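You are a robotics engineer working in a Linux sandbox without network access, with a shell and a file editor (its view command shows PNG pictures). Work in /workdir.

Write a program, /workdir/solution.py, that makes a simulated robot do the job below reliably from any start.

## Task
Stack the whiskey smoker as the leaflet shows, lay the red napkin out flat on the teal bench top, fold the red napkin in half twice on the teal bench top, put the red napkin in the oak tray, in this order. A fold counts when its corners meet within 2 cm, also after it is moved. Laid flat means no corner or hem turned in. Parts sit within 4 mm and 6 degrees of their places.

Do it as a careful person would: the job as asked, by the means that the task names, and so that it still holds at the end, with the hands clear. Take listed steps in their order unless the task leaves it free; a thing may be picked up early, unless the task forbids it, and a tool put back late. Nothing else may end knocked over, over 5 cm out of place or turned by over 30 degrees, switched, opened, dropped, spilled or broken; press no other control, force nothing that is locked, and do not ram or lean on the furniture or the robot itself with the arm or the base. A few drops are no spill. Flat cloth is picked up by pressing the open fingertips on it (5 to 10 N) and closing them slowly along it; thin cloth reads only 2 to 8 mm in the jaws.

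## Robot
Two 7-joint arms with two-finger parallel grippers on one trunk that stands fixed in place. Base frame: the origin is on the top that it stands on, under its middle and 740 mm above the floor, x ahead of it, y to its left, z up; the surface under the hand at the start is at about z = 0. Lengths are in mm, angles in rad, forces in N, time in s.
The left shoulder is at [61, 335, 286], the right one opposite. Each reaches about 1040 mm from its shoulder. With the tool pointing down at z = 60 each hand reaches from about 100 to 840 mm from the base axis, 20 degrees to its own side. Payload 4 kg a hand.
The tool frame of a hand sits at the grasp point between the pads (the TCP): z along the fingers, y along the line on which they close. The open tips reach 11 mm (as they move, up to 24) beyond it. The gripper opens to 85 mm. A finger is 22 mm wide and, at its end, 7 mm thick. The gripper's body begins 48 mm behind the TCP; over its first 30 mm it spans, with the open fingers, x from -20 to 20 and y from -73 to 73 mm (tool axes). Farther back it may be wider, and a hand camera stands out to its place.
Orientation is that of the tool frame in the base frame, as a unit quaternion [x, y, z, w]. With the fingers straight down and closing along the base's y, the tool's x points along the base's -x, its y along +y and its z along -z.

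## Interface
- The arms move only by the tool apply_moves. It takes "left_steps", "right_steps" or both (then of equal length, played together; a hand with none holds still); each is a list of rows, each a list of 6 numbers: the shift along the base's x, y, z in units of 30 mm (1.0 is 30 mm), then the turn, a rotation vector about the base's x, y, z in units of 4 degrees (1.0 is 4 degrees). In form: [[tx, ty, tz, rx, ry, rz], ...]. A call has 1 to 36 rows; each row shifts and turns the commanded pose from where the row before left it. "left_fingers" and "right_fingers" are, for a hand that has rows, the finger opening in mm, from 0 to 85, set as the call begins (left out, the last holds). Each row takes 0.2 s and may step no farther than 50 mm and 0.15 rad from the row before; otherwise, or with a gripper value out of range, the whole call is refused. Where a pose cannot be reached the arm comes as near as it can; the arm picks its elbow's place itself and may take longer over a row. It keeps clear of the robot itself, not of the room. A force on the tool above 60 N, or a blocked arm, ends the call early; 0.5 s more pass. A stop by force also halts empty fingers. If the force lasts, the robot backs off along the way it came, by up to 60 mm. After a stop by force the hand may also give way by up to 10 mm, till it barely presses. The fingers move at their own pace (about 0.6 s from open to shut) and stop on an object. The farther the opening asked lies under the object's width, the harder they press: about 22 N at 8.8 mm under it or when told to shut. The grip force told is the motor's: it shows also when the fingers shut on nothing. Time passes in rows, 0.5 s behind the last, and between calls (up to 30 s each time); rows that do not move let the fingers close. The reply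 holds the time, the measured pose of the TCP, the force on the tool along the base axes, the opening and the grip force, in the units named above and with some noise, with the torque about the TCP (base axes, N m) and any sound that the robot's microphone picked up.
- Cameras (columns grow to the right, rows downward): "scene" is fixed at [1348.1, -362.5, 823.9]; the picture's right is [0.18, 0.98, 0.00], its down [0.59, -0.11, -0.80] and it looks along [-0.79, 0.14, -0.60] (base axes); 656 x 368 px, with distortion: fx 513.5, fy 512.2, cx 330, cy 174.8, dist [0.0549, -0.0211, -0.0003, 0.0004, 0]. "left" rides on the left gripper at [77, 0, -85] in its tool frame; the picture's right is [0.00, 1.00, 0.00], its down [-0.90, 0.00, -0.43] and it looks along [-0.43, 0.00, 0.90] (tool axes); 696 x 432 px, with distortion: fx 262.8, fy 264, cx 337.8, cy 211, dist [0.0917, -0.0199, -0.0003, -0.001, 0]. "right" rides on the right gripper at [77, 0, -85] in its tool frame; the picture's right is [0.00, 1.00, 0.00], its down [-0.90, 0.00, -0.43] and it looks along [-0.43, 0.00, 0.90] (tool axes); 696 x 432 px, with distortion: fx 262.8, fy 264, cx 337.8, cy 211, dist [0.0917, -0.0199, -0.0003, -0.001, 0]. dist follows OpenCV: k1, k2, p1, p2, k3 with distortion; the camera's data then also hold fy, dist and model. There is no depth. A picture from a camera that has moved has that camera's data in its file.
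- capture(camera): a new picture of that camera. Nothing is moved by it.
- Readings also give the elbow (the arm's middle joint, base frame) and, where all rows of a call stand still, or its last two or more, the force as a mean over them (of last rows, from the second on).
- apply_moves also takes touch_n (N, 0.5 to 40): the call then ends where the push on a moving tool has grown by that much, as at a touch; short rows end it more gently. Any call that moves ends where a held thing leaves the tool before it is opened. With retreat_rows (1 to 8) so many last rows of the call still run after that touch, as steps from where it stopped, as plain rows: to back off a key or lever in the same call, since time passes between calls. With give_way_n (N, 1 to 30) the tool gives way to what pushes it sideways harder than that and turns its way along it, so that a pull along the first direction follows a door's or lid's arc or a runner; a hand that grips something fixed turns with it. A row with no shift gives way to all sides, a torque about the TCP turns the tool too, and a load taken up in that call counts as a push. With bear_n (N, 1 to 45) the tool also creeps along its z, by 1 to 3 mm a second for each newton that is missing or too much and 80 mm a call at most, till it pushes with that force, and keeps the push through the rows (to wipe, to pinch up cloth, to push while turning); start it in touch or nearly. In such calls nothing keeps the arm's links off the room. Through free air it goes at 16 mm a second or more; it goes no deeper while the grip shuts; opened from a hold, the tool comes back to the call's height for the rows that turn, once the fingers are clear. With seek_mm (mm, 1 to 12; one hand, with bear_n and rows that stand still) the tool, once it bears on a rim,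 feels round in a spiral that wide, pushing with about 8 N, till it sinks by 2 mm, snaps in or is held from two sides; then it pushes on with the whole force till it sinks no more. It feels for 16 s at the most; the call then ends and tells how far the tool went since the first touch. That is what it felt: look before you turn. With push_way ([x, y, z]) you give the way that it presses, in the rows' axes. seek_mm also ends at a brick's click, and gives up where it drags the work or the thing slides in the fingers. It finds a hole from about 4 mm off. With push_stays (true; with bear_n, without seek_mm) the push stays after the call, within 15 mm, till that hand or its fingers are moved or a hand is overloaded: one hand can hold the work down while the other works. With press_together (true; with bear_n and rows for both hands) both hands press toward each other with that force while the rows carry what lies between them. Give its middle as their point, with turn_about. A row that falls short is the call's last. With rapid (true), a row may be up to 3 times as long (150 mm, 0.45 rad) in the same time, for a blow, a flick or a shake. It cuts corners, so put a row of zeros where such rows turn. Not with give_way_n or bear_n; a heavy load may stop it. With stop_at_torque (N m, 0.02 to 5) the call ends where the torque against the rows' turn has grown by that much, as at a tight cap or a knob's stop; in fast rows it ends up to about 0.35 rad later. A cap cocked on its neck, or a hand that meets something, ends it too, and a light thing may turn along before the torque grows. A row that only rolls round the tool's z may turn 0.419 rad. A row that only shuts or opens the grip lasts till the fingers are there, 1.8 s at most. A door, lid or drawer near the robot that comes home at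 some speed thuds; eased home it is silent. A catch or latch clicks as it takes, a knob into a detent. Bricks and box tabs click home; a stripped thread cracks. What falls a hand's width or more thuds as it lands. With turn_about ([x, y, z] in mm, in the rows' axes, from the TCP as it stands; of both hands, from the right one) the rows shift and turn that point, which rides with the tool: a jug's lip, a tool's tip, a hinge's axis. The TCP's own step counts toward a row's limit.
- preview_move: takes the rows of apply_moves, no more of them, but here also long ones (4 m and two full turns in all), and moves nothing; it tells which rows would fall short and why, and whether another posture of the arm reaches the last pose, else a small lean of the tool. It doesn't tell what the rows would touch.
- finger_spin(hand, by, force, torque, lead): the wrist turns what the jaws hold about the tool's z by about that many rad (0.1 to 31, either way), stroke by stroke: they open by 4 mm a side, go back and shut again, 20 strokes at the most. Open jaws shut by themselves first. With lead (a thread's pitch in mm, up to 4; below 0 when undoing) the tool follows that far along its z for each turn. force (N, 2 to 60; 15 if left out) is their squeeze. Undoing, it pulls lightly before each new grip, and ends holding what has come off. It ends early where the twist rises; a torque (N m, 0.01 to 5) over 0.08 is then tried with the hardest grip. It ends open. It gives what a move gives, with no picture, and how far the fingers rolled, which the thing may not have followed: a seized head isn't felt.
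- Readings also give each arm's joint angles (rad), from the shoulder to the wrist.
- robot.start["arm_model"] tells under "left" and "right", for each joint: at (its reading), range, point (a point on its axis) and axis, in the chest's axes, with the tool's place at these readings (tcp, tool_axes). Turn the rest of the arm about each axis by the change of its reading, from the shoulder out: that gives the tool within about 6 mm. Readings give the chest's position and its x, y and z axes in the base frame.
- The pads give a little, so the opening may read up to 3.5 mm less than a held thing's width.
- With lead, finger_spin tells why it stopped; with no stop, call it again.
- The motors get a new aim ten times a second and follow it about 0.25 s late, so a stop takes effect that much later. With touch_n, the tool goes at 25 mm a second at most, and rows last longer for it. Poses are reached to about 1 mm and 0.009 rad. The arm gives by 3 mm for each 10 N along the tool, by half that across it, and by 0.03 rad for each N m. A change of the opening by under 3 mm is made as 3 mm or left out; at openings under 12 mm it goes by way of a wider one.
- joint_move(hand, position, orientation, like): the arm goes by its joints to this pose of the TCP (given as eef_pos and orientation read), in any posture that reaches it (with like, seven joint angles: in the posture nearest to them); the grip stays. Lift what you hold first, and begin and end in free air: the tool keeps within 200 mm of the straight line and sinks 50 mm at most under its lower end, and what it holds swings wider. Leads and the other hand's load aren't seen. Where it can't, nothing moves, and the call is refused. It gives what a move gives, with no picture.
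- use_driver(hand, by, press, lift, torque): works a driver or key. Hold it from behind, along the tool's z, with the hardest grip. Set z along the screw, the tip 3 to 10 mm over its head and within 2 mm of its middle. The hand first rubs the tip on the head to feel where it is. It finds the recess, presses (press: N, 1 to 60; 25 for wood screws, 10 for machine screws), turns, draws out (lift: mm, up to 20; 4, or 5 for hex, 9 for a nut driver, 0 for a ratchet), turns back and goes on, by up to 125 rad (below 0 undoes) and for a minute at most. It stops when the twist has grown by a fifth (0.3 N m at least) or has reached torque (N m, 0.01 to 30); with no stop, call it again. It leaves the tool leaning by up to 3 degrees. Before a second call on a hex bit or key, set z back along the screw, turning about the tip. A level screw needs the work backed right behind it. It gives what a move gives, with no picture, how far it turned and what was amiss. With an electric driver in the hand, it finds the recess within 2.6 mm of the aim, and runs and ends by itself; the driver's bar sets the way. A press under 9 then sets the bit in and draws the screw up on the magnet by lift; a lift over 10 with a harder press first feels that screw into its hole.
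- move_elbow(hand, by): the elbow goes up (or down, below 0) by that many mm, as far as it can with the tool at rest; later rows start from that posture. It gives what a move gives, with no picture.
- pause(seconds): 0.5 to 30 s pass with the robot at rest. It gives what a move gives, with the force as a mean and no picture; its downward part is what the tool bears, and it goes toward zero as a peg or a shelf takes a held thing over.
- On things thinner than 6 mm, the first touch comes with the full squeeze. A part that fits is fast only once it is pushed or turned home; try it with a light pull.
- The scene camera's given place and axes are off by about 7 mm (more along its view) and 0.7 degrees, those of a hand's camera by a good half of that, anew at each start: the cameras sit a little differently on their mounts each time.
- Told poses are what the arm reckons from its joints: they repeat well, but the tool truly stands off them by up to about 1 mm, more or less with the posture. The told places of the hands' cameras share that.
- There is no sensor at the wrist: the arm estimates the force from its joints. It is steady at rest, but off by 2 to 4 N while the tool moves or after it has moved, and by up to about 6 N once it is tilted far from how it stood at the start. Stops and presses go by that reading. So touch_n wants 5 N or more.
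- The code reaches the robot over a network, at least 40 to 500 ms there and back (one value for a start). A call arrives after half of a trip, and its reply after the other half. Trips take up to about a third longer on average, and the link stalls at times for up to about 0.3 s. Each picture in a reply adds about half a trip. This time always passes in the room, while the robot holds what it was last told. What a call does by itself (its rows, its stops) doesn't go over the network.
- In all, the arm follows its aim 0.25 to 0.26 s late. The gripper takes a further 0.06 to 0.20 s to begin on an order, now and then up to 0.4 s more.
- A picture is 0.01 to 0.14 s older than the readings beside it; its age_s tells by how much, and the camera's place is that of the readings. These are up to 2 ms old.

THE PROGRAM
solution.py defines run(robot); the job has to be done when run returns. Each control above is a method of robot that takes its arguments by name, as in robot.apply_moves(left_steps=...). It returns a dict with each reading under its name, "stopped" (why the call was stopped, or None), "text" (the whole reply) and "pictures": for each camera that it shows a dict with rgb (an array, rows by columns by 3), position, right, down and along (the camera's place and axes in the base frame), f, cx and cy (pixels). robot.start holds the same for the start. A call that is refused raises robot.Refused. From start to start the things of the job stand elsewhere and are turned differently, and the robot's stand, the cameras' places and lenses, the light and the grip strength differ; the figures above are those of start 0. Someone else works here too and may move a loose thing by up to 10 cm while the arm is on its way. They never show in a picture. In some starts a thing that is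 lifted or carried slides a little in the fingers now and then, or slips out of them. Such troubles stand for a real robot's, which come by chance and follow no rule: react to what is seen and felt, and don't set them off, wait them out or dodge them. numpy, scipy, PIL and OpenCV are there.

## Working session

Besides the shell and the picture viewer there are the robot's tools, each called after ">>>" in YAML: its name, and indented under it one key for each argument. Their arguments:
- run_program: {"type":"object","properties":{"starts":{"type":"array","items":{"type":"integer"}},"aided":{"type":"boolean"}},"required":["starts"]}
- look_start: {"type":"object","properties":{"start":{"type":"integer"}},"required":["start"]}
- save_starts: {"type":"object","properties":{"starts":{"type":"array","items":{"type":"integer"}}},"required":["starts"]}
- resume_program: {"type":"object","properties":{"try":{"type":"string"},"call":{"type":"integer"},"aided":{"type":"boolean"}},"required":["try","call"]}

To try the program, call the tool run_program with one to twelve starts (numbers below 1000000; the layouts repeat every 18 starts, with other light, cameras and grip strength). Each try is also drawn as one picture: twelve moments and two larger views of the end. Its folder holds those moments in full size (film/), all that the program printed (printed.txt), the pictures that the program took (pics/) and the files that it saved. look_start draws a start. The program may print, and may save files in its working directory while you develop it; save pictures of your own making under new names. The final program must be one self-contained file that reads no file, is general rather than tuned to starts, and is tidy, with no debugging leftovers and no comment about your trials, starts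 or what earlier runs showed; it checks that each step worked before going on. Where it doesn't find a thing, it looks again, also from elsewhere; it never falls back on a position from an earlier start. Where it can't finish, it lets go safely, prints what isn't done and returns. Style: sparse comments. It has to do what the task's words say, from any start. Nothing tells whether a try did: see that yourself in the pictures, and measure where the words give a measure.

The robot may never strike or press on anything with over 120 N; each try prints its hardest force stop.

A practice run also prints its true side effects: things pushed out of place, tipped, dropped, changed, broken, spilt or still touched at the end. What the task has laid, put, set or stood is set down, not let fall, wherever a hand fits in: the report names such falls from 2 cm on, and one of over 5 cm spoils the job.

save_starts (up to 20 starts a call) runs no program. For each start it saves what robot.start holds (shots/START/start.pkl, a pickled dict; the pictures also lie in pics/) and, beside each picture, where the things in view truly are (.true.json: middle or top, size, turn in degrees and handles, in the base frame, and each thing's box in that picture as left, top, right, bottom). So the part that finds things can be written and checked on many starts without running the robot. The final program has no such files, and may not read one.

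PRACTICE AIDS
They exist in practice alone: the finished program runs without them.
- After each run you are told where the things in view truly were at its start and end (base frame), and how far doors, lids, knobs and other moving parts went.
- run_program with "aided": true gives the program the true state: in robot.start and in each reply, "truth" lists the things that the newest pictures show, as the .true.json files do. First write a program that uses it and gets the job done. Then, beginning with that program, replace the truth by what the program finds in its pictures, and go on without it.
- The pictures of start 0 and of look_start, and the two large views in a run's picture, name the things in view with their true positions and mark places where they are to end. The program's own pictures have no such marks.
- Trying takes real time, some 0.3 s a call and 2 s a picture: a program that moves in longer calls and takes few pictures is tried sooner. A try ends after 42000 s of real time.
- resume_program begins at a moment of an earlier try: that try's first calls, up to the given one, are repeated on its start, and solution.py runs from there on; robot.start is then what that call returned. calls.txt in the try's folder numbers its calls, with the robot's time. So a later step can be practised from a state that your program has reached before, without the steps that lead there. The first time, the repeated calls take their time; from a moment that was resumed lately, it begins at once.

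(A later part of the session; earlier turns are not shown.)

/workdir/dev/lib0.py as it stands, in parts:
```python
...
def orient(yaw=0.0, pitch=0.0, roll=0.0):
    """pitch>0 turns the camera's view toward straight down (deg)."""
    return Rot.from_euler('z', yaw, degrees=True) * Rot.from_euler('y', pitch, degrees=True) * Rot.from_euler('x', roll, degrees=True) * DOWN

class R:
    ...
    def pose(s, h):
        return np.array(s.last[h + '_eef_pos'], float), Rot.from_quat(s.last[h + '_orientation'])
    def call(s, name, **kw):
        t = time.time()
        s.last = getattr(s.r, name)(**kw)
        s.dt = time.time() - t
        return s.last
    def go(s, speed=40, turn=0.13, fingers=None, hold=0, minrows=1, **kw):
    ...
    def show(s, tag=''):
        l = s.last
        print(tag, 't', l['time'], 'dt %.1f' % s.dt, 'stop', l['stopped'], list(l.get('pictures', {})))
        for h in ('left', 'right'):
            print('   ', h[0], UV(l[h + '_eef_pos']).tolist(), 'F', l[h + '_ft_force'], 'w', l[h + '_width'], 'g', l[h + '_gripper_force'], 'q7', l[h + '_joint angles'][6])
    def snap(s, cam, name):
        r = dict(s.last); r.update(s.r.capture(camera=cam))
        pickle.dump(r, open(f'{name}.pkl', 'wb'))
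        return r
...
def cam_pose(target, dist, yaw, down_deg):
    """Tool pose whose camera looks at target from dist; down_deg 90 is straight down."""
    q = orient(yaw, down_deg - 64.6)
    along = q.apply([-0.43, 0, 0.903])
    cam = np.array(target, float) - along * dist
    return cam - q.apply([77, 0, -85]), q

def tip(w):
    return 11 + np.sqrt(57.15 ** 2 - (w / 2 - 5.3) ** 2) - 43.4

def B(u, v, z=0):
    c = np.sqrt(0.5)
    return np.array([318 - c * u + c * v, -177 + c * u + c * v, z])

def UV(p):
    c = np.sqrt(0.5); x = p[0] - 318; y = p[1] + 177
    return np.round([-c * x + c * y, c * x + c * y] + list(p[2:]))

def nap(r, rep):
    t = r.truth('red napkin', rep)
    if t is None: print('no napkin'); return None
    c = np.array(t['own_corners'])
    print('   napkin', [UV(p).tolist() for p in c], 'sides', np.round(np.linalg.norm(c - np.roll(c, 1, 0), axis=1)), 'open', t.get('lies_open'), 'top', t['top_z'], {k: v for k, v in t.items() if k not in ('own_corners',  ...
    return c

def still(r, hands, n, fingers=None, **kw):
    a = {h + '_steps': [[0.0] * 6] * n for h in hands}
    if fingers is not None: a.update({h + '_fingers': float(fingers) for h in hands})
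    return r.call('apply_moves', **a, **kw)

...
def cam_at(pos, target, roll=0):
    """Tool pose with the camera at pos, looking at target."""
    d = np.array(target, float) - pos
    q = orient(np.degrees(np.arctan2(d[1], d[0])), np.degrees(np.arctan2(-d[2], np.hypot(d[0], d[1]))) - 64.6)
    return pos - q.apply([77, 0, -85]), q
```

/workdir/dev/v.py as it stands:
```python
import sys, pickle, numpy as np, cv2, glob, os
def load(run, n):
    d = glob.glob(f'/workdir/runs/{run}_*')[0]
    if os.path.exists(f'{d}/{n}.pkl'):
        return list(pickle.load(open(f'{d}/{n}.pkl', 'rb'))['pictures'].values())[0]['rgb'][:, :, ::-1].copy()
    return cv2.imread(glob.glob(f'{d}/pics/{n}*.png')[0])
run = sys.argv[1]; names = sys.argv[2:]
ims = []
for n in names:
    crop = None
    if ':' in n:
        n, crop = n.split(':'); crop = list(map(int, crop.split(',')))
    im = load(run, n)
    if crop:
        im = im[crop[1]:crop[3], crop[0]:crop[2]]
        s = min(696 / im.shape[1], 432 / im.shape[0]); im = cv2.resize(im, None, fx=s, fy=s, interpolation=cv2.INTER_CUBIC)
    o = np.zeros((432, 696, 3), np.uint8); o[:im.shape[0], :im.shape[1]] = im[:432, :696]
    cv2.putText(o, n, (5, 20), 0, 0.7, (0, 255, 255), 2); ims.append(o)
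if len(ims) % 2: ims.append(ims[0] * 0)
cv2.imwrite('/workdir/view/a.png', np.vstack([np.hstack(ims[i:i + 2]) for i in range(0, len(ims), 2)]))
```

>>> run_program:
  starts: [0]
  aided: true

```text
start 0: the program ran to its end; ended at 37 s after 18 calls; force stops 0; side effects: none; picture: runs/008_start0/film.png
truly, at the start (base frame, mm): slate coaster middle [655.0, -147.0, 9.0], turned 132.0 degrees; tasting glass middle [657.0, -324.0, 33.0], turned 142.0 degrees; smoker chimney middle [587.0, -459.0, 18.0], turned 145.0 degrees; chip basket middle [500.0, -401.0, 12.0], turned 111.0 degrees; smoker lid middle [518.0, -288.0, 16.0], turned 101.0 degrees; red napkin middle [398.0, -69.0, 21.0], its own corners [[453.0, -134.0, 1.0], [340.0, -124.0, 1.0], [337.0, 47.0, 1.0], [497.0, -27.0, 1.0]], 31% lying open; teal bench top top [318.0, -177.0, 0.0], turned 135.0 degrees; tray top [173.0, 152.0, 6.0], turned 135.0 degrees; leaflet middle [433.0, -564.0, 133.0], turned 133.0 degrees
truly, at the end (base frame, mm): slate coaster middle [655.0, -147.0, 9.0], turned 132.0 degrees; tasting glass middle [657.0, -324.0, 33.0], turned 142.0 degrees; smoker chimney middle [587.0, -459.0, 18.0], turned 145.0 degrees; chip basket middle [500.0, -401.0, 12.0], turned 111.0 degrees; smoker lid middle [518.0, -288.0, 16.0], turned 101.0 degrees; red napkin middle [432.0, 17.0, 20.0], its own corners [[430.0, 18.0, 1.0], [384.0, 81.0, 1.0], [467.0, -59.0, 1.0], [430.0, -37.0, 25.0]], 22% lying open; teal bench top top [318.0, -177.0, 0.0], turned 135.0 degrees; tray top [173.0, 152.0, 6.0], turned 135.0 degrees; oak tray middle [173.0, 152.0, 13.0], turned 135.0 degrees; leaflet middle [433.0, -564.0, 133.0], turned 133.0 degrees
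 dt 13.3 stop None []
    l [-6.0, 217.0, 150.0] F [1.1, -1.5, 0.7] w 45.1 g 0.2 q7 -0.674
    r [-180.0, 7.0, 329.0] F [2.0, 0.7, -0.1] w 85.0 g 0.1 q7 -2.351
down t 12.1 dt 5.8 stop None []
    l [-7.0, 215.0, 25.0] F [0.6, -0.5, 0.7] w 45.1 g 0.0 q7 -0.672
    r [-180.0, 7.0, 329.0] F [2.2, 0.8, 0.1] w 85.0 g 0.0 q7 -2.351
press t 13.3 dt 6.7 stop None []
    l [-7.0, 216.0, 23.0] F [-1.3, 0.0, 6.2] w 45.5 g 0.7 q7 -0.672
    r [-180.0, 7.0, 329.0] F [2.0, 0.7, 0.1] w 85.0 g 0.0 q7 -2.351
shut t 15.4 dt 12.4 stop None []
    l [-8.0, 216.0, 25.0] F [0.3, 0.0, 7.8] w 8.8 g 1.3 q7 -0.672
    r [-180.0, 7.0, 329.0] F [2.0, 0.8, 0.0] w 85.0 g 0.0 q7 -2.351
shut again t 21.0 dt 31.6 stop None []
    l [-8.0, 216.0, 25.0] F [0.1, 0.1, 7.2] w 1.8 g 7.8 q7 -0.672
    r [-180.0, 7.0, 329.0] F [2.0, 0.7, 0.0] w 85.0 g 0.1 q7 -2.351
 t 24.7 dt 27.7 stop None []
    l [61.0, 198.0, 438.0] F [0.7, -0.6, -1.1] w 1.0 g 7.0 q7 -0.721
    r [-147.0, 99.0, 330.0] F [3.4, 0.3, 0.7] w 85.0 g 0.1 q7 -0.913
   napkin [[56.0, 172.0, 159.0], [52.0, 119.0, 27.0], [77.0, 267.0, 145.0], [27.0, 204.0, 373.0]] sides [218. 142. 191. 242.] open 0.14 top 415.0 {}
 t 26.9 dt 17.1 stop None []
    l [59.0, 200.0, 439.0] F [0.0, -0.5, 0.6] w 1.0 g 6.6 q7 0.026
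    r [-147.0, 99.0, 330.0] F [3.2, 0.7, 0.0] w 85.0 g 0.0 q7 -0.911
   napkin [[74.0, 190.0, 159.0], [112.0, 153.0, 26.0], [4.0, 246.0, 150.0], [33.0, 177.0, 374.0]] sides [219. 143. 189. 236.] open 0.13 top 417.0 {}
 t 29.0 dt 17.5 stop None []
    l [60.0, 200.0, 440.0] F [0.5, -1.0, -1.6] w 1.0 g 6.9 q7 0.761
    r [-147.0, 99.0, 330.0] F [3.1, 0.5, 0.0] w 85.0 g 0.0 q7 -0.911
   napkin [[78.0, 208.0, 160.0], [129.0, 206.0, 27.0], [-6.0, 194.0, 149.0], [59.0, 165.0, 375.0]] sides [220. 142. 182. 237.] open 0.13 top 418.0 {}
 t 30.8 dt 14.5 stop stopped in row 6 (left hand): the held thing left the tool; the commanded pose is now the measured one []
    l [60.0, 200.0, 440.0] F [0.8, -0.6, -0.1] w 0.0 g 1.0 q7 1.375
    r [-147.0, 99.0, 330.0] F [3.1, 0.4, 0.0] w 85.0 g 0.0 q7 -0.911
   napkin [[59.0, 217.0, 1.0], [136.0, 229.0, 1.0], [-22.0, 189.0, 1.0], [20.0, 178.0, 25.0]] sides [ 60.  78. 163.  49.] open 0.22 top 79.0 {}
 t 37.0 dt 17.9 stop None []
    l [60.0, -100.0, 29.0] F [0.3, -0.3, 0.2] w 0.0 g 0.0 q7 0.663
    r [-152.0, 65.0, 274.0] F [3.0, 0.8, 1.0] w 85.0 g 0.1 q7 -0.848
   napkin [[59.0, 217.0, 1.0], [136.0, 229.0, 1.0], [-22.0, 189.0, 1.0], [20.0, 178.0, 25.0]] sides [ 60.  78. 163.  49.] open 0.22 top 79.0 {}
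```

```bash
cd /workdir; python3 dev/v.py 008 l1 l2 h0:200,20,500,380 h1:200,20,500,380 h2:200,20,500,380 k0
```

```text
(no output)
```

View /workdir/view/a.png

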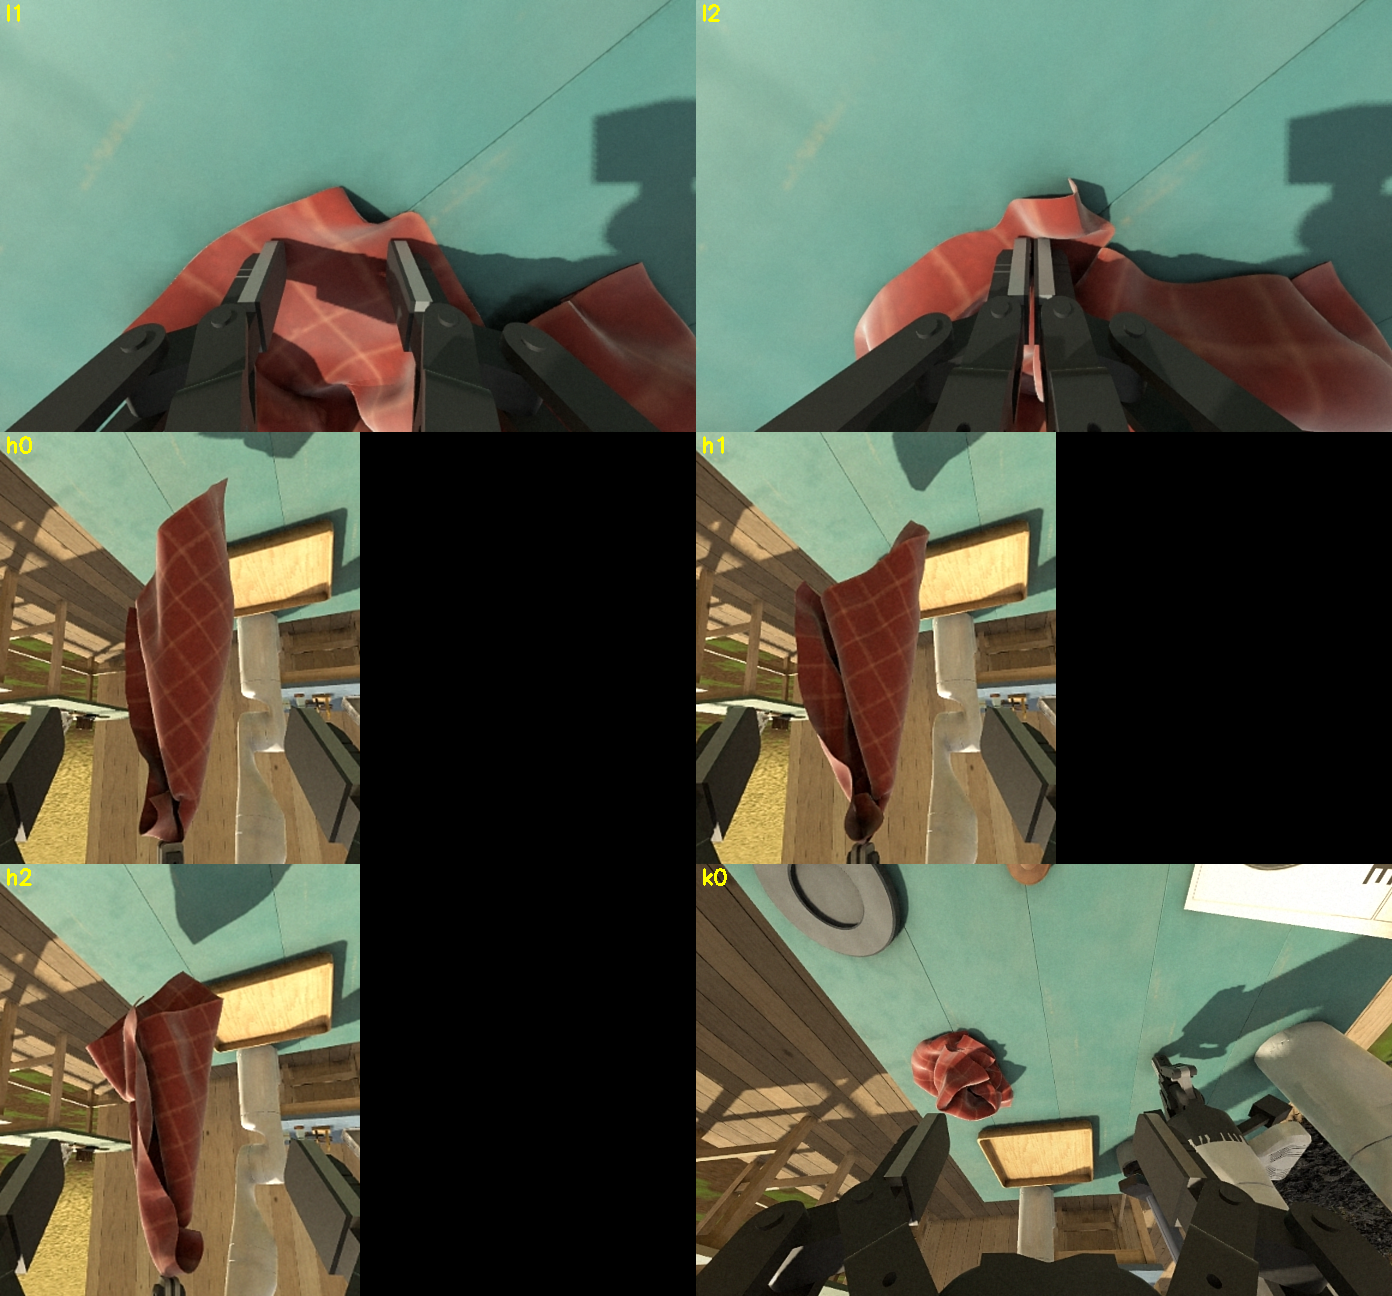

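```bash
cd /workdir; cat runs/008_start0/calls.txt | head -12; cat > dev/e5.py <<'E'
def extra(r):
    keys = ('left_', 'right_', 'chest', 'time', 'left joints', 'right joints')
    x = [l for l in r.last['text'].split('\n') if not l.startswith(keys)]
    if x: print('      TEXT', x)
def run(robot):
    r = R(robot); h = 'left'
    p, q = r.pose(h)
    still(r, [h], 4, fingers=0); r.show('plain shut'); extra(r)
    r.call('pause', seconds=1); r.show('pause')
    r.snap(h, 'l2')
    r.go(left=(p + [0, 0, 8], None), fingers=dict(left=0), hold=2); r.show('lift'); extra(r)
    r.go(left=(p + [0, 0, 60], None), speed=20); r.show('lift'); extra(r)
    r.snap(h, 'l3')
E
cat dev/lib0.py dev/e5.py > solution.py
```

```text
1 3.9 s apply_moves
2 10.5 s apply_moves
3 12.1 s apply_moves
4 13.3 s apply_moves
5 13.3 s capture
6 15.4 s apply_moves
7 21.0 s apply_moves
8 21.1 s capture
9 24.7 s apply_moves
10 24.8 s capture
11 26.9 s apply_moves
12 26.9 s capture
```

>>> resume_program:
  try: "008_start0"
  call: 4
  aided: true

```text
start 0: the program ran to its end; ended at 24 s after 6 calls; force stops 0; side effects: sm napkin is still touched; picture: runs/009_start0/film.png
truly, at the start (base frame, mm): slate coaster middle [655.0, -147.0, 9.0], turned 132.0 degrees; tasting glass middle [657.0, -324.0, 33.0], turned 142.0 degrees; smoker chimney middle [587.0, -459.0, 18.0], turned 145.0 degrees; chip basket middle [500.0, -401.0, 12.0], turned 111.0 degrees; smoker lid middle [518.0, -288.0, 16.0], turned 101.0 degrees; red napkin middle [398.0, -69.0, 21.0], its own corners [[453.0, -134.0, 1.0], [340.0, -124.0, 1.0], [337.0, 47.0, 1.0], [497.0, -27.0, 1.0]], 31% lying open; teal bench top top [318.0, -177.0, 0.0], turned 135.0 degrees; tray top [173.0, 152.0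, 6.0], turned 135.0 degrees; leaflet middle [433.0, -564.0, 133.0], turned 133.0 degrees
truly, at the end (base frame, mm): slate coaster middle [655.0, -147.0, 9.0], turned 132.0 degrees; tasting glass middle [657.0, -324.0, 33.0], turned 142.0 degrees; smoker chimney middle [587.0, -459.0, 18.0], turned 145.0 degrees; chip basket middle [500.0, -401.0, 12.0], turned 111.0 degrees; smoker lid middle [518.0, -288.0, 16.0], turned 101.0 degrees; red napkin middle [406.0, -67.0, 26.0], its own corners [[453.0, -134.0, 1.0], [340.0, -124.0, 1.0], [337.0, 47.0, 1.0], [501.0, -30.0, 18.0]], 31% lying open; teal bench top top [318.0, -177.0, 0.0], turned 135.0 degrees; tray top [173.0, 152.0, 6.0], turned 135.0 degrees; leaflet middle [433.0, -564.0, 133.0], turned 133.0 degrees; oak tray middle [173.0, 152.0, 13.0], turned 135.0 degrees
plain shut t 19.4 dt 36.3 stop None []
    l [-8.0, 216.0, 25.0] F [0.5, -0.9, 8.4] w 2.1 g 7.1 q7 -0.672
    r [-180.0, 7.0, 329.0] F [2.1, 0.7, 0.0] w 85.0 g 0.0 q7 -2.351
pause t 21.0 dt 14.5 stop None []
    l [-8.0, 216.0, 25.0] F [0.6, -1.0, 8.4] w 2.1 g 7.1 q7 -0.672
    r [-180.0, 7.0, 329.0] F [2.1, 0.7, -0.2] w 85.0 g 0.0 q7 -2.351
lift t 22.4 dt 11.5 stop None []
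    l [-6.0, 215.0, 26.0] F [2.2, -1.2, -0.3] w 2.1 g 6.8 q7 -0.674
    r [-180.0, 7.0, 329.0] F [2.1, 0.9, 0.1] w 85.0 g 0.2 q7 -2.351
lift t 23.6 dt 10.1 stop None []
    l [-6.0, 216.0, 83.0] F [0.2, -0.4, -1.4] w 2.1 g 7.4 q7 -0.675
    r [-180.0, 7.0, 329.0] F [2.0, 0.6, -0.2] w 85.0 g 0.0 q7 -2.351
```

```bash
cd /workdir; cat >> dev/lib0.py <<'E'

def goto(r, **kw):
    """go, then correct what a press or a short row left over."""
    r.go(**kw)
    for _ in range(3):
        tg = {h: (kw[h][-1] if isinstance(kw[h], list) else kw[h]) for h in ('left', 'right') if h in kw}
        if r.last['stopped'] or all(np.linalg.norm(r.pose(h)[0] - t[0]) < 2.5 for h, t in tg.items()): break
        r.go(speed=kw.get('speed', 40), **tg)
    return r.last

def brief(r, h, tag):
    l = r.last
    print(tag, 't', l['time'], 'dt %.0f' % r.dt, UV(l[h + '_eef_pos']).tolist(), 'Fz', l[h + '_ft_force'][2], 'w', l[h + '_width'], 'g', l[h + '_gripper_force'], l['stopped'] or '')
E
cat > dev/e5.py <<'E'
def run(robot):
    r = R(robot); h = 'left'
    w = 70
    b = np.array([497, -27, 0]) + [-32, -2, 0]
    r.go(left=[(b + [0, 0, tip(w) + 3], orient(180))], fingers={h: w}); brief(r, h, 'down')
    still(r, [h], 2, bear_n=8); brief(r, h, 'press')
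    r.snap(h, 'l1')
    still(r, [h], 3, fingers=0, bear_n=8); brief(r, h, 'shut')
    r.snap(h, 'l2')
    r.go(left=[(B(60, 200, 440), None)], right=[cam_at(B(-250, 50, 330), B(60, 200, 230))], speed=30); brief(r, h, 'up')
    nap(r, r.snap('right', 'h0'))
    r.go(left=[(B(60, 280, 410), None), (B(60, -100, 30), None)], right=[cam_at(B(-250, 50, 330), B(60, 100, 0))], speed=25); brief(r, h, 'laid')
    nap(r, r.snap('right', 'k0'))
E
cat dev/lib0.py dev/e5.py > solution.py
```

```text
(no output)
```

>>> resume_program:
  try: "008_start0"
  call: 2
  aided: true

```text
start 0: the program ran to its end; ended at 29 s after 9 calls; force stops 0; side effects: sm napkin is still touched; picture: runs/010_start0/film.png
truly, at the start (base frame, mm): slate coaster middle [655.0, -147.0, 9.0], turned 132.0 degrees; tasting glass middle [657.0, -324.0, 33.0], turned 142.0 degrees; smoker chimney middle [587.0, -459.0, 18.0], turned 145.0 degrees; chip basket middle [500.0, -401.0, 12.0], turned 111.0 degrees; smoker lid middle [518.0, -288.0, 16.0], turned 101.0 degrees; red napkin middle [398.0, -69.0, 21.0], its own corners [[453.0, -134.0, 1.0], [340.0, -124.0, 1.0], [337.0, 47.0, 1.0], [497.0, -27.0, 1.0]], 31% lying open; teal bench top top [318.0, -177.0, 0.0], turned 135.0 degrees; tray top [173.0, 152.0, 6.0], turned 135.0 degrees; leaflet middle [433.0, -564.0, 133.0], turned 133.0 degrees
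truly, at the end (base frame, mm): slate coaster middle [655.0, -147.0, 9.0], turned 132.0 degrees; tasting glass middle [657.0, -324.0, 33.0], turned 142.0 degrees; smoker chimney middle [587.0, -459.0, 18.0], turned 145.0 degrees; chip basket middle [500.0, -401.0, 12.0], turned 111.0 degrees; smoker lid middle [518.0, -288.0, 16.0], turned 101.0 degrees; red napkin middle [283.0, -83.0, 14.0], its own corners [[321.0, -150.0, 1.0], [353.0, 66.0, 1.0], [374.0, -81.0, 1.0], [237.0, -244.0, 21.0]], 35% lying open; teal bench top top [318.0, -177.0, 0.0], turned 135.0 degrees; tray top [173.0, 152.0, 6.0], turned 135.0 degrees; oak tray middle [173.0, 152.0, 13.0], turned 135.0 degrees; leaflet middle [433.0, -564.0, 133.0], turned 133.0 degrees
down t 11.9 dt 5 [-0.0, 208.0, 19.0] Fz -0.1 w 70.3 g 0.1 
press t 12.8 dt 7 [-1.0, 208.0, 17.0] Fz 8.5 w 71.0 g 2.2 
shut t 19.0 dt 57 [-2.0, 208.0, 25.0] Fz 8.0 w 2.4 g 3.6 
up t 22.5 dt 37 [63.0, 199.0, 435.0] Fz -1.9 w 2.1 g 3.8 
   napkin [[42.0, 172.0, 186.0], [137.0, 164.0, 40.0], [43.0, 197.0, 123.0], [15.0, 193.0, 414.0]] sides [231. 175. 130. 292.] open 0.15 top 426.0 {}
laid t 28.7 dt 56 [60.0, -99.0, 29.0] Fz 1.6 w 2.1 g 3.7 
   napkin [[17.0, 21.0, 1.0], [147.0, 197.0, 1.0], [28.0, 107.0, 1.0], [10.0, -105.0, 21.0]] sides [128. 218. 148. 214.] open 0.35 top 50.0 {}
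```

```bash
cd /workdir; python3 dev/v.py 010 l1 l2 h0:200,20,500,380 k0:200,80,560,320
```

```text
(no output)
```

View /workdir/view/a.png

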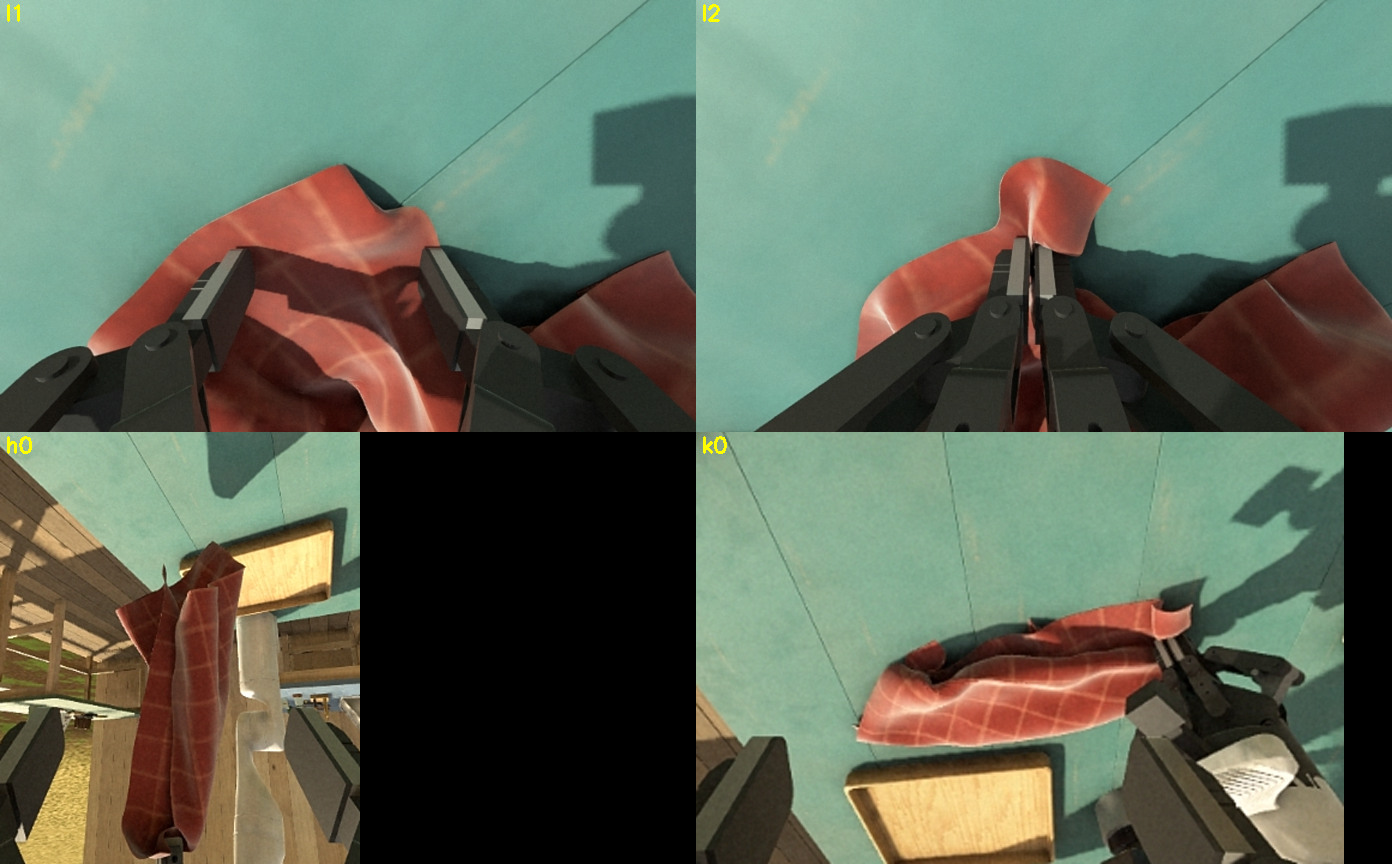

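```bash
cd /workdir; cat >> dev/lib0.py <<'E'

def pinch2(r, tg, n=8, tag=''):
    """tg: hand -> (xy, yaw, w)"""
    hs = list(tg)
    P = {h: np.array([tg[h][0][0], tg[h][0][1], 0.0]) for h in hs}
    goto(r, **{h: [(P[h] + [0, 0, 100], orient(tg[h][1])), (P[h] + [0, 0, tip(tg[h][2]) + 3], orient(tg[h][1]))] for h in hs}, fingers={h: tg[h][2] for h in hs}, turn=0.145)
    for h in hs: brief(r, h, 'down')
    still(r, hs, 2, bear_n=n)
    for h in hs:
        brief(r, h, 'press')
        if tag: r.snap(h, tag + h[0] + '1')
    still(r, hs, 2, fingers=0, bear_n=n)
    for h in hs:
        brief(r, h, 'shut')
        if tag: r.snap(h, tag + h[0] + '2')
E
cat > dev/e6.py <<'E'
def run(robot):
    r = R(robot)
    a = np.array([497, -27, 0]) + [-32, -2, 0]; b = np.array([337, 47, 0]) + [8, -10, 0]
    pinch2(r, dict(right=(a, 180, 70), left=(b, -40, 60)), tag='p')
    goto(r, right=[(a + [0, 0, 80], None), (B(-40, 250, 340), orient(135))], left=[(b + [0, 0, 80], None), (B(150, 250, 340), orient(-40))], speed=30); r.show('up')
    nap(r, r.snap('scene', 's1'))
    r.go(right=[(B(-100, 250, 340), None)], left=[(B(210, 250, 340), None)], speed=5, touch_n=5); r.show('taut')
    nap(r, r.snap('scene', 's2'))
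    pr, pl = r.pose('right')[0], r.pose('left')[0]
    ur, ul = UV(pr)[0] + 5, UV(pl)[0] - 5
    r.go(right=[(B(ur, 280, 310), None), (B(ur, 170, 230), None), (B(ur, -80, 32), None)], left=[(B(ul, 280, 310), None), (B(ul, 170, 230), None), (B(ul, -80, 32), None)], speed=25); r.show('laid')
    nap(r, r.snap('scene', 's3'))
    still(r, ['left', 'right'], 2, fingers=60)
    goto(r, right=[(B(ur, -80, 120), None), (B(-150, 0, 350), None)], left=[(B(ul, -80, 120), None), cam_pose(B(55, 60), 380, 0, 90)]); r.show('away')
    nap(r, r.snap('left', 'top'))
E
cat dev/lib0.py dev/e6.py > solution.py; head -5 runs/006_start0/calls.txt
```

```text
1 6.4 s apply_moves
2 8.7 s apply_moves
3 8.8 s capture
4 9.0 s capture
5 10.6 s apply_moves
```

>>> resume_program:
  try: "006_start0"
  call: 2
  aided: true

```text
start 0: the program ran to its end; ended at 37 s after 18 calls; force stops 0; side effects: none; picture: runs/011_start0/film.png
truly, at the start (base frame, mm): slate coaster middle [655.0, -147.0, 9.0], turned 132.0 degrees; tasting glass middle [657.0, -324.0, 33.0], turned 142.0 degrees; smoker chimney middle [587.0, -459.0, 18.0], turned 145.0 degrees; chip basket middle [500.0, -401.0, 12.0], turned 111.0 degrees; smoker lid middle [518.0, -288.0, 16.0], turned 101.0 degrees; red napkin middle [398.0, -69.0, 21.0], its own corners [[453.0, -134.0, 1.0], [340.0, -124.0, 1.0], [337.0, 47.0, 1.0], [497.0, -27.0, 1.0]], 31% lying open; teal bench top top [318.0, -177.0, 0.0], turned 135.0 degrees; tray top [173.0, 152.0, 6.0], turned 135.0 degrees; leaflet middle [433.0, -564.0, 133.0], turned 133.0 degrees
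truly, at the end (base frame, mm): slate coaster middle [655.0, -147.0, 9.0], turned 132.0 degrees; tasting glass middle [657.0, -324.0, 33.0], turned 142.0 degrees; smoker chimney middle [587.0, -459.0, 18.0], turned 145.0 degrees; chip basket middle [500.0, -401.0, 12.0], turned 111.0 degrees; smoker lid middle [518.0, -288.0, 16.0], turned 101.0 degrees; red napkin middle [282.0, -152.0, 5.0], its own corners [[434.0, -156.0, 2.0], [340.0, 25.0, 1.0], [135.0, -62.0, 1.0], [319.0, -246.0, 3.0]], 61% lying open; teal bench top top [318.0, -177.0, 0.0], turned 135.0 degrees; tray top [173.0, 152.0, 6.0], turned 135.0 degrees; leaflet middle [433.0, -564.0, 133.0], turned 133.0 degrees; oak tray middle [173.0, 152.0, 13.0], turned 135.0 degrees
down t 11.1 dt 9 [1.0, 209.0, 19.0] Fz 1.3 w 70.3 g 0.1 
down t 11.1 dt 9 [131.0, 170.0, 21.0] Fz 1.3 w 60.9 g 0.1 
press t 12.7 dt 9 [1.0, 209.0, 18.0] Fz 6.6 w 71.0 g 1.1 
press t 12.7 dt 9 [131.0, 170.0, 20.0] Fz 8.9 w 60.9 g 4.4 
shut t 18.8 dt 60 [0.0, 210.0, 26.0] Fz 8.4 w 2.1 g 6.7 
shut t 18.8 dt 60 [130.0, 169.0, 26.0] Fz 8.1 w 2.1 g 22.0 
up t 22.9 dt 7.9 stop None []
    l [150.0, 250.0, 340.0] F [4.5, -4.3, -1.0] w 2.1 g 21.6 q7 2.983
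    r [-39.0, 250.0, 340.0] F [-1.8, 2.4, 0.1] w 2.1 g 7.4 q7 -1.346
   napkin [[-24.0, 267.0, 90.0], [134.0, 204.0, 52.0], [209.0, 257.0, 315.0], [-64.0, 229.0, 305.0]] sides [222. 174. 279. 275.] open 0.13 top 348.0 {}
taut t 24.6 dt 17.4 stop stopped in row 5 (left hand): the force on the tool changed by as much as was asked; the commanded pose now lies on the row's line, as far along as the tool got []
    l [161.0, 250.0, 340.0] F [3.0, -2.4, -0.2] w 2.1 g 21.6 q7 3.002
    r [-49.0, 250.0, 341.0] F [-1.5, 1.4, 0.2] w 2.1 g 7.1 q7 -1.323
   napkin [[-25.0, 274.0, 90.0], [143.0, 212.0, 51.0], [220.0, 257.0, 314.0], [-47.0, 272.0, 277.0]] sides [188. 183. 278. 270.] open 0.12 top 347.0 {}
laid t 30.2 dt 66.9 stop None []
    l [156.0, -80.0, 32.0] F [2.4, -1.6, 1.1] w 2.1 g 21.5 q7 1.892
    r [-46.0, -80.0, 35.0] F [2.3, 1.4, 9.6] w 2.1 g 21.7 q7 -1.03
   napkin [[-38.0, 124.0, 2.0], [155.0, 156.0, 1.0], [197.0, -61.0, 12.0], [-50.0, -35.0, 8.0]] sides [160. 196. 221. 248.] open 0.58 top 39.0 {}
away t 36.7 dt 2.3 stop None []
    l [32.0, 83.0, 270.0] F [1.0, -0.7, -0.3] w 60.9 g 0.0 q7 2.061
    r [-150.0, -0.0, 350.0] F [4.3, -1.3, -1.2] w 59.5 g 0.1 q7 -0.899
   napkin [[-67.0, 97.0, 2.0], [127.0, 158.0, 1.0], [211.0, -48.0, 1.0], [-49.0, -48.0, 3.0]] sides [146. 204. 223. 260.] open 0.61 top 31.0 {}
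```

```bash
cd /workdir; python3 dev/v.py 011 pr2 pl2 s1:280,40,560,280 s2:280,40,560,280 s3:220,80,480,260 top:180,60,520,340
```

```text
(no output)
```

View /workdir/view/a.png

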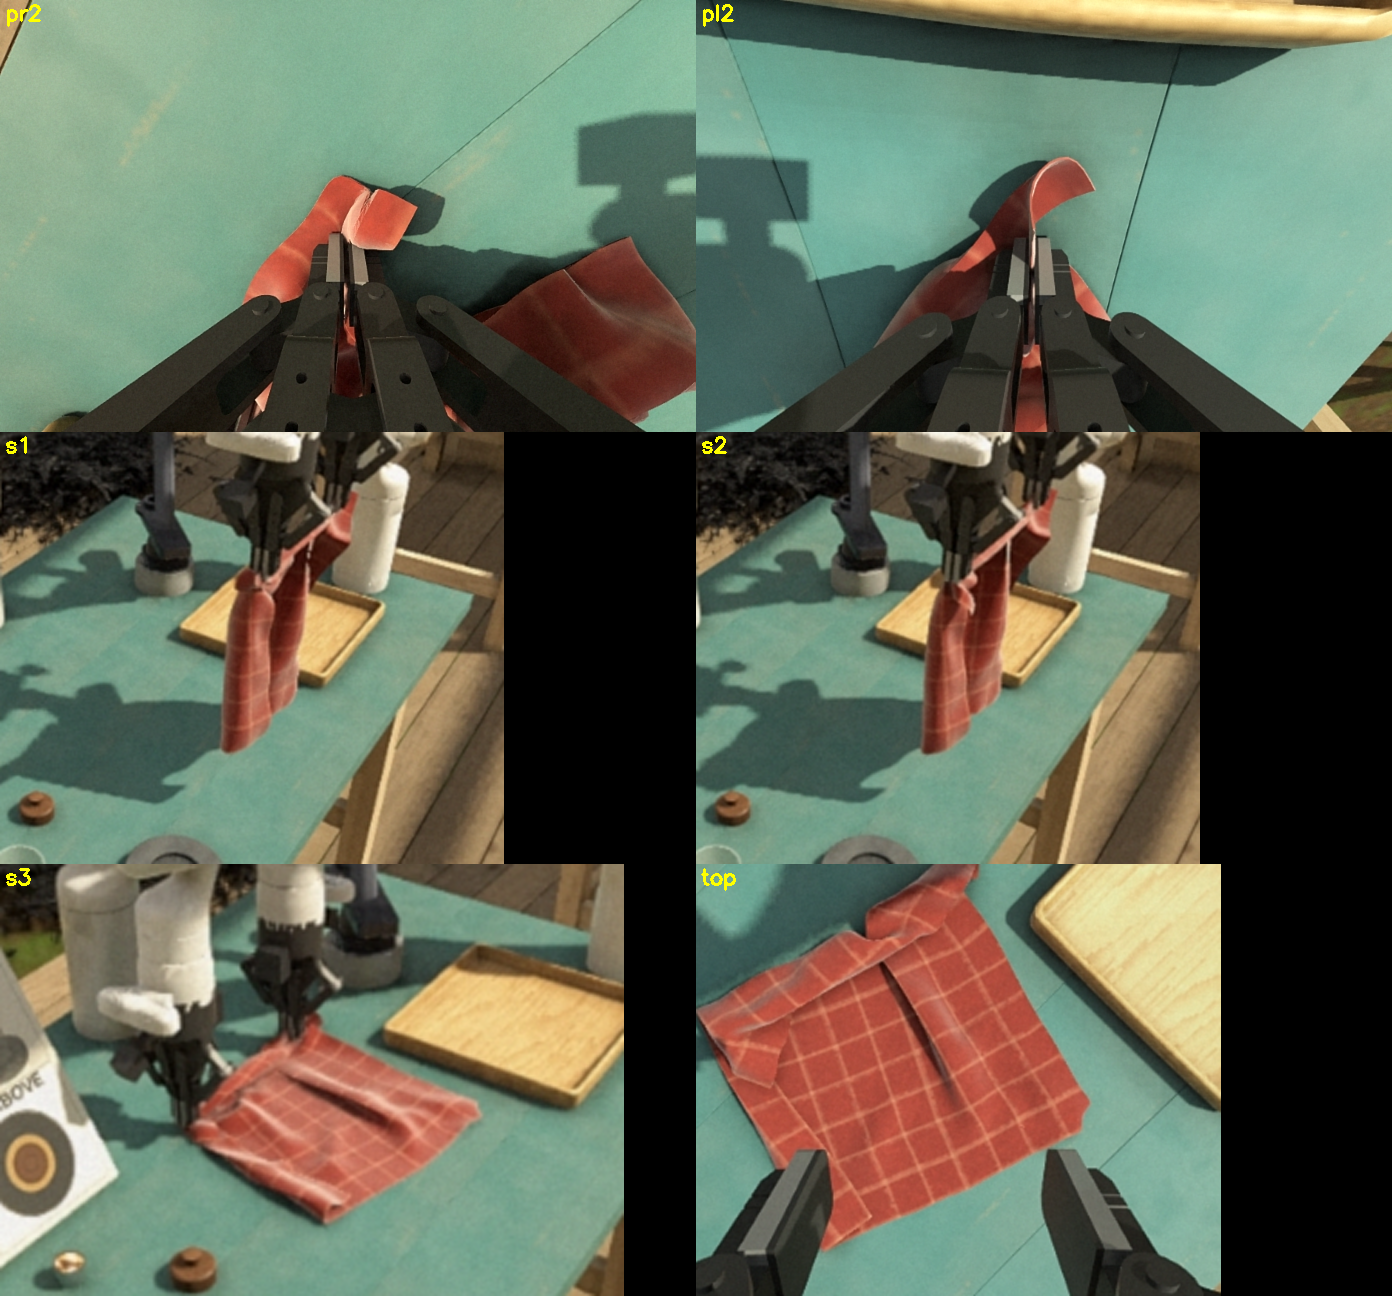

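```bash
cd /workdir; pip list 2>/dev/null | head -30; cat > dev/e7.py <<'E'
def run(robot):
    r = R(robot); h = 'left'
    w = 45
    b = np.array([497, -27, 0]) + [-32 + w / 2, 0, 0]
    pinch2(r, dict(left=(b, 90, w)), tag='p')
    goto(r, left=[(b + [0, 0, 140], None)], right=[cam_at(b + [40, -200, 190], b + [0, 0, 100])], speed=30); brief(r, h, 'up')
    nap(r, r.snap('right', 'h0')); r.snap('left', 'h1')
E
cat dev/lib0.py dev/e7.py > solution.py
```

```text
(no output)
```

>>> resume_program:
  try: "008_start0"
  call: 2
  aided: true

```text
start 0: the program ran to its end; ended at 24 s after 9 calls; force stops 0; side effects: sm napkin is still touched; picture: runs/012_start0/film.png
truly, at the start (base frame, mm): slate coaster middle [655.0, -147.0, 9.0], turned 132.0 degrees; tasting glass middle [657.0, -324.0, 33.0], turned 142.0 degrees; smoker chimney middle [587.0, -459.0, 18.0], turned 145.0 degrees; chip basket middle [500.0, -401.0, 12.0], turned 111.0 degrees; smoker lid middle [518.0, -288.0, 16.0], turned 101.0 degrees; red napkin middle [398.0, -69.0, 21.0], its own corners [[453.0, -134.0, 1.0], [340.0, -124.0, 1.0], [337.0, 47.0, 1.0], [497.0, -27.0, 1.0]], 31% lying open; teal bench top top [318.0, -177.0, 0.0], turned 135.0 degrees; tray top [173.0, 152.0, 6.0], turned 135.0 degrees; leaflet middle [433.0, -564.0, 133.0], turned 133.0 degrees
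truly, at the end (base frame, mm): slate coaster middle [655.0, -147.0, 9.0], turned 132.0 degrees; tasting glass middle [657.0, -324.0, 33.0], turned 142.0 degrees; smoker chimney middle [587.0, -459.0, 18.0], turned 145.0 degrees; chip basket middle [500.0, -401.0, 12.0], turned 111.0 degrees; smoker lid middle [518.0, -288.0, 16.0], turned 101.0 degrees; red napkin middle [412.0, -66.0, 33.0], its own corners [[453.0, -134.0, 1.0], [339.0, -123.0, 1.0], [344.0, 74.0, 1.0], [487.0, -42.0, 97.0]], 31% lying open; teal bench top top [318.0, -177.0, 0.0], turned 135.0 degrees; tray top [173.0, 152.0, 6.0], turned 135.0 degrees; oak tray middle [173.0, 152.0, 13.0], turned 135.0 degrees
down t 13.7 dt 6 [-14.0, 226.0, 24.0] Fz 0.8 w 45.1 g 0.1 
press t 14.6 dt 5 [-15.0, 226.0, 23.0] Fz 8.8 w 45.8 g 1.4 
shut t 20.6 dt 38 [-16.0, 226.0, 26.0] Fz 6.6 w 5.2 g 3.6 
up t 24.1 dt 5 [-14.0, 226.0, 140.0] Fz -0.1 w 2.1 g 22.3 
   napkin [[-65.0, 126.0, 1.0], [23.0, 53.0, 1.0], [159.0, 196.0, 1.0], [-24.0, 215.0, 98.0]] sides [138. 115. 197. 208.] open 0.31 top 132.0 {}
```

```bash
cd /workdir; python3 dev/v.py 012 pl1:200,120,500,330 pl2:200,120,500,330 h0:230,130,470,300 h1:200,120,500,330
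```

```text
(no output)
```

View /workdir/view/a.png

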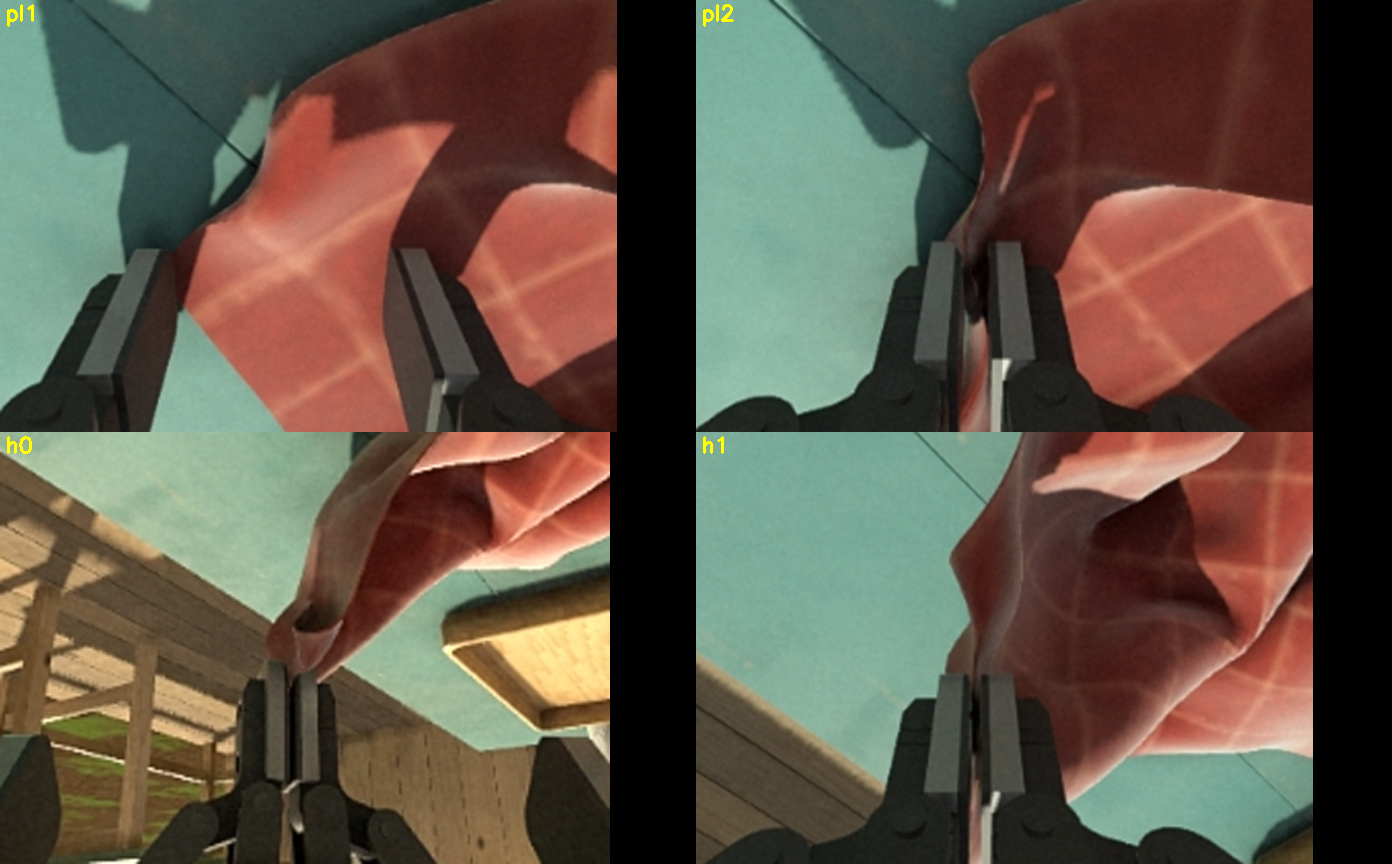

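```bash
cd /workdir; cat >> dev/lib0.py <<'E'

def project(pic, P):
    d = np.asarray(P, float) - pic['position']
    z = d @ pic['along']; x = d @ pic['right'] / z; y = d @ pic['down'] / z
    k1, k2, p1, p2, k3 = pic['dist']; r2 = x * x + y * y
    s = 1 + r2 * (k1 + r2 * (k2 + r2 * k3))
    return np.stack([pic['f'] * (x * s + 2 * p1 * x * y + p2 * (r2 + 2 * x * x)) + pic['cx'], pic['fy'] * (y * s + p1 * (r2 + 2 * y * y) + 2 * p2 * x * y) + pic['cy']], -1)

def ortho(rep, name, u0=-200, u1=300, v0=-150, v1=380, s=1.0):
    pic = list(rep['pictures'].values())[0]
    u, v = np.meshgrid(np.arange(u0, u1, 1 / s), np.arange(v0, v1, 1 / s)); c = np.sqrt(0.5)
    m = project(pic, np.stack([318 - c * u + c * v, -177 + c * u + c * v, 0 * u + 1], -1)).astype(np.float32)
    im = cv2.remap(np.ascontiguousarray(pic['rgb'][:, :, ::-1]), m[..., 0], m[..., 1], cv2.INTER_CUBIC)
    for t in rep.get('truth', []):
        if t['name'] == 'red napkin':
            for p in t['own_corners']:
                a = UV(p); cv2.circle(im, (int((a[0] - u0) * s), int((a[1] - v0) * s)), 3, (255, 255, 0), 1)
    cv2.imwrite(name + '_o.png', im)
E
python3 - <<'E'
s=open('/workdir/dev/v.py').read()
s=s.replace("    if os.path.exists(f'{d}/{n}.pkl'):","    if os.path.exists(f'{d}/{n}.png'): return cv2.imread(f'{d}/{n}.png')\n    if os.path.exists(f'{d}/{n}.pkl'):")
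s=s.replace("    o = np.zeros(","    if im.shape[0] > 432 or im.shape[1] > 696:\n        s = min(696 / im.shape[1], 432 / im.shape[0]); im = cv2.resize(im, None, fx=s, fy=s, interpolation=cv2.INTER_AREA)\n    o = np.zeros(")
open('/workdir/dev/v.py','w').write(s)
E
cat > dev/e8.py <<'E'
def run(robot):
    r = R(robot); h = 'left'
    goto(r, left=[(B(60, 300, 440), None), (B(100, 420, 400), orient(45)), (B(100, 420, 150), None)], right=[(B(-200, 100, 300), orient(135))], speed=45); brief(r, h, 'out')
    goto(r, left=[(B(100, 330, 80), None), (B(100, -100, 80), None)], speed=35); brief(r, h, 'laid')
    goto(r, right=[cam_pose(B(40, 200), 330, 135, 80)]); brief(r, 'right', 'look')
    rep = r.snap('right', 'k0'); nap(r, rep); ortho(rep, 'k0')
E
cat dev/lib0.py dev/e8.py > solution.py; tail -3 runs/012_start0/calls.txt
```

```text
9 24.1 s apply_moves
10 24.2 s capture
11 24.4 s capture
```

>>> resume_program:
  try: "012_start0"
  call: 9
  aided: true

```text
start 0: the program ran to its end; ended at 35 s after 4 calls; force stops 0; side effects: sm napkin is still touched; picture: runs/013_start0/film.png
truly, at the start (base frame, mm): slate coaster middle [655.0, -147.0, 9.0], turned 132.0 degrees; tasting glass middle [657.0, -324.0, 33.0], turned 142.0 degrees; smoker chimney middle [587.0, -459.0, 18.0], turned 145.0 degrees; chip basket middle [500.0, -401.0, 12.0], turned 111.0 degrees; smoker lid middle [518.0, -288.0, 16.0], turned 101.0 degrees; red napkin middle [398.0, -69.0, 21.0], its own corners [[453.0, -134.0, 1.0], [340.0, -124.0, 1.0], [337.0, 47.0, 1.0], [497.0, -27.0, 1.0]], 31% lying open; teal bench top top [318.0, -177.0, 0.0], turned 135.0 degrees; tray top [173.0, 152.0, 6.0], turned 135.0 degrees; leaflet middle [433.0, -564.0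, 133.0], turned 133.0 degrees
truly, at the end (base frame, mm): slate coaster middle [655.0, -147.0, 9.0], turned 132.0 degrees; tasting glass middle [657.0, -324.0, 33.0], turned 142.0 degrees; smoker chimney middle [587.0, -459.0, 18.0], turned 145.0 degrees; chip basket middle [500.0, -401.0, 12.0], turned 111.0 degrees; smoker lid middle [518.0, -288.0, 16.0], turned 101.0 degrees; red napkin middle [299.0, -57.0, 10.0], its own corners [[416.0, -150.0, 6.0], [367.0, 170.0, 6.0], [410.0, -79.0, 2.0], [170.0, -195.0, 37.0]], 46% lying open; teal bench top top [318.0, -177.0, 0.0], turned 135.0 degrees; oak tray middle [173.0, 152.0, 13.0], turned 135.0 degrees
out t 29.1 dt 34 [100.0, 420.0, 148.0] Fz -0.2 w 2.1 g 21.5 
laid t 33.2 dt 39 [101.0, -100.0, 80.0] Fz 0.3 w 2.1 g 21.7 
look t 35.2 dt 21 [34.0, 200.0, 223.0] Fz 0.5 w 85.0 g 0.0 
   napkin [[-50.0, 88.0, 6.0], [211.0, 280.0, 6.0], [4.0, 134.0, 2.0], [92.0, -117.0, 36.0]] sides [252. 324. 253. 269.] open 0.46 top 77.0 {}
```

```bash
cd /workdir; python3 dev/v.py 013 k0 k0_o
```

```text
(no output)
```

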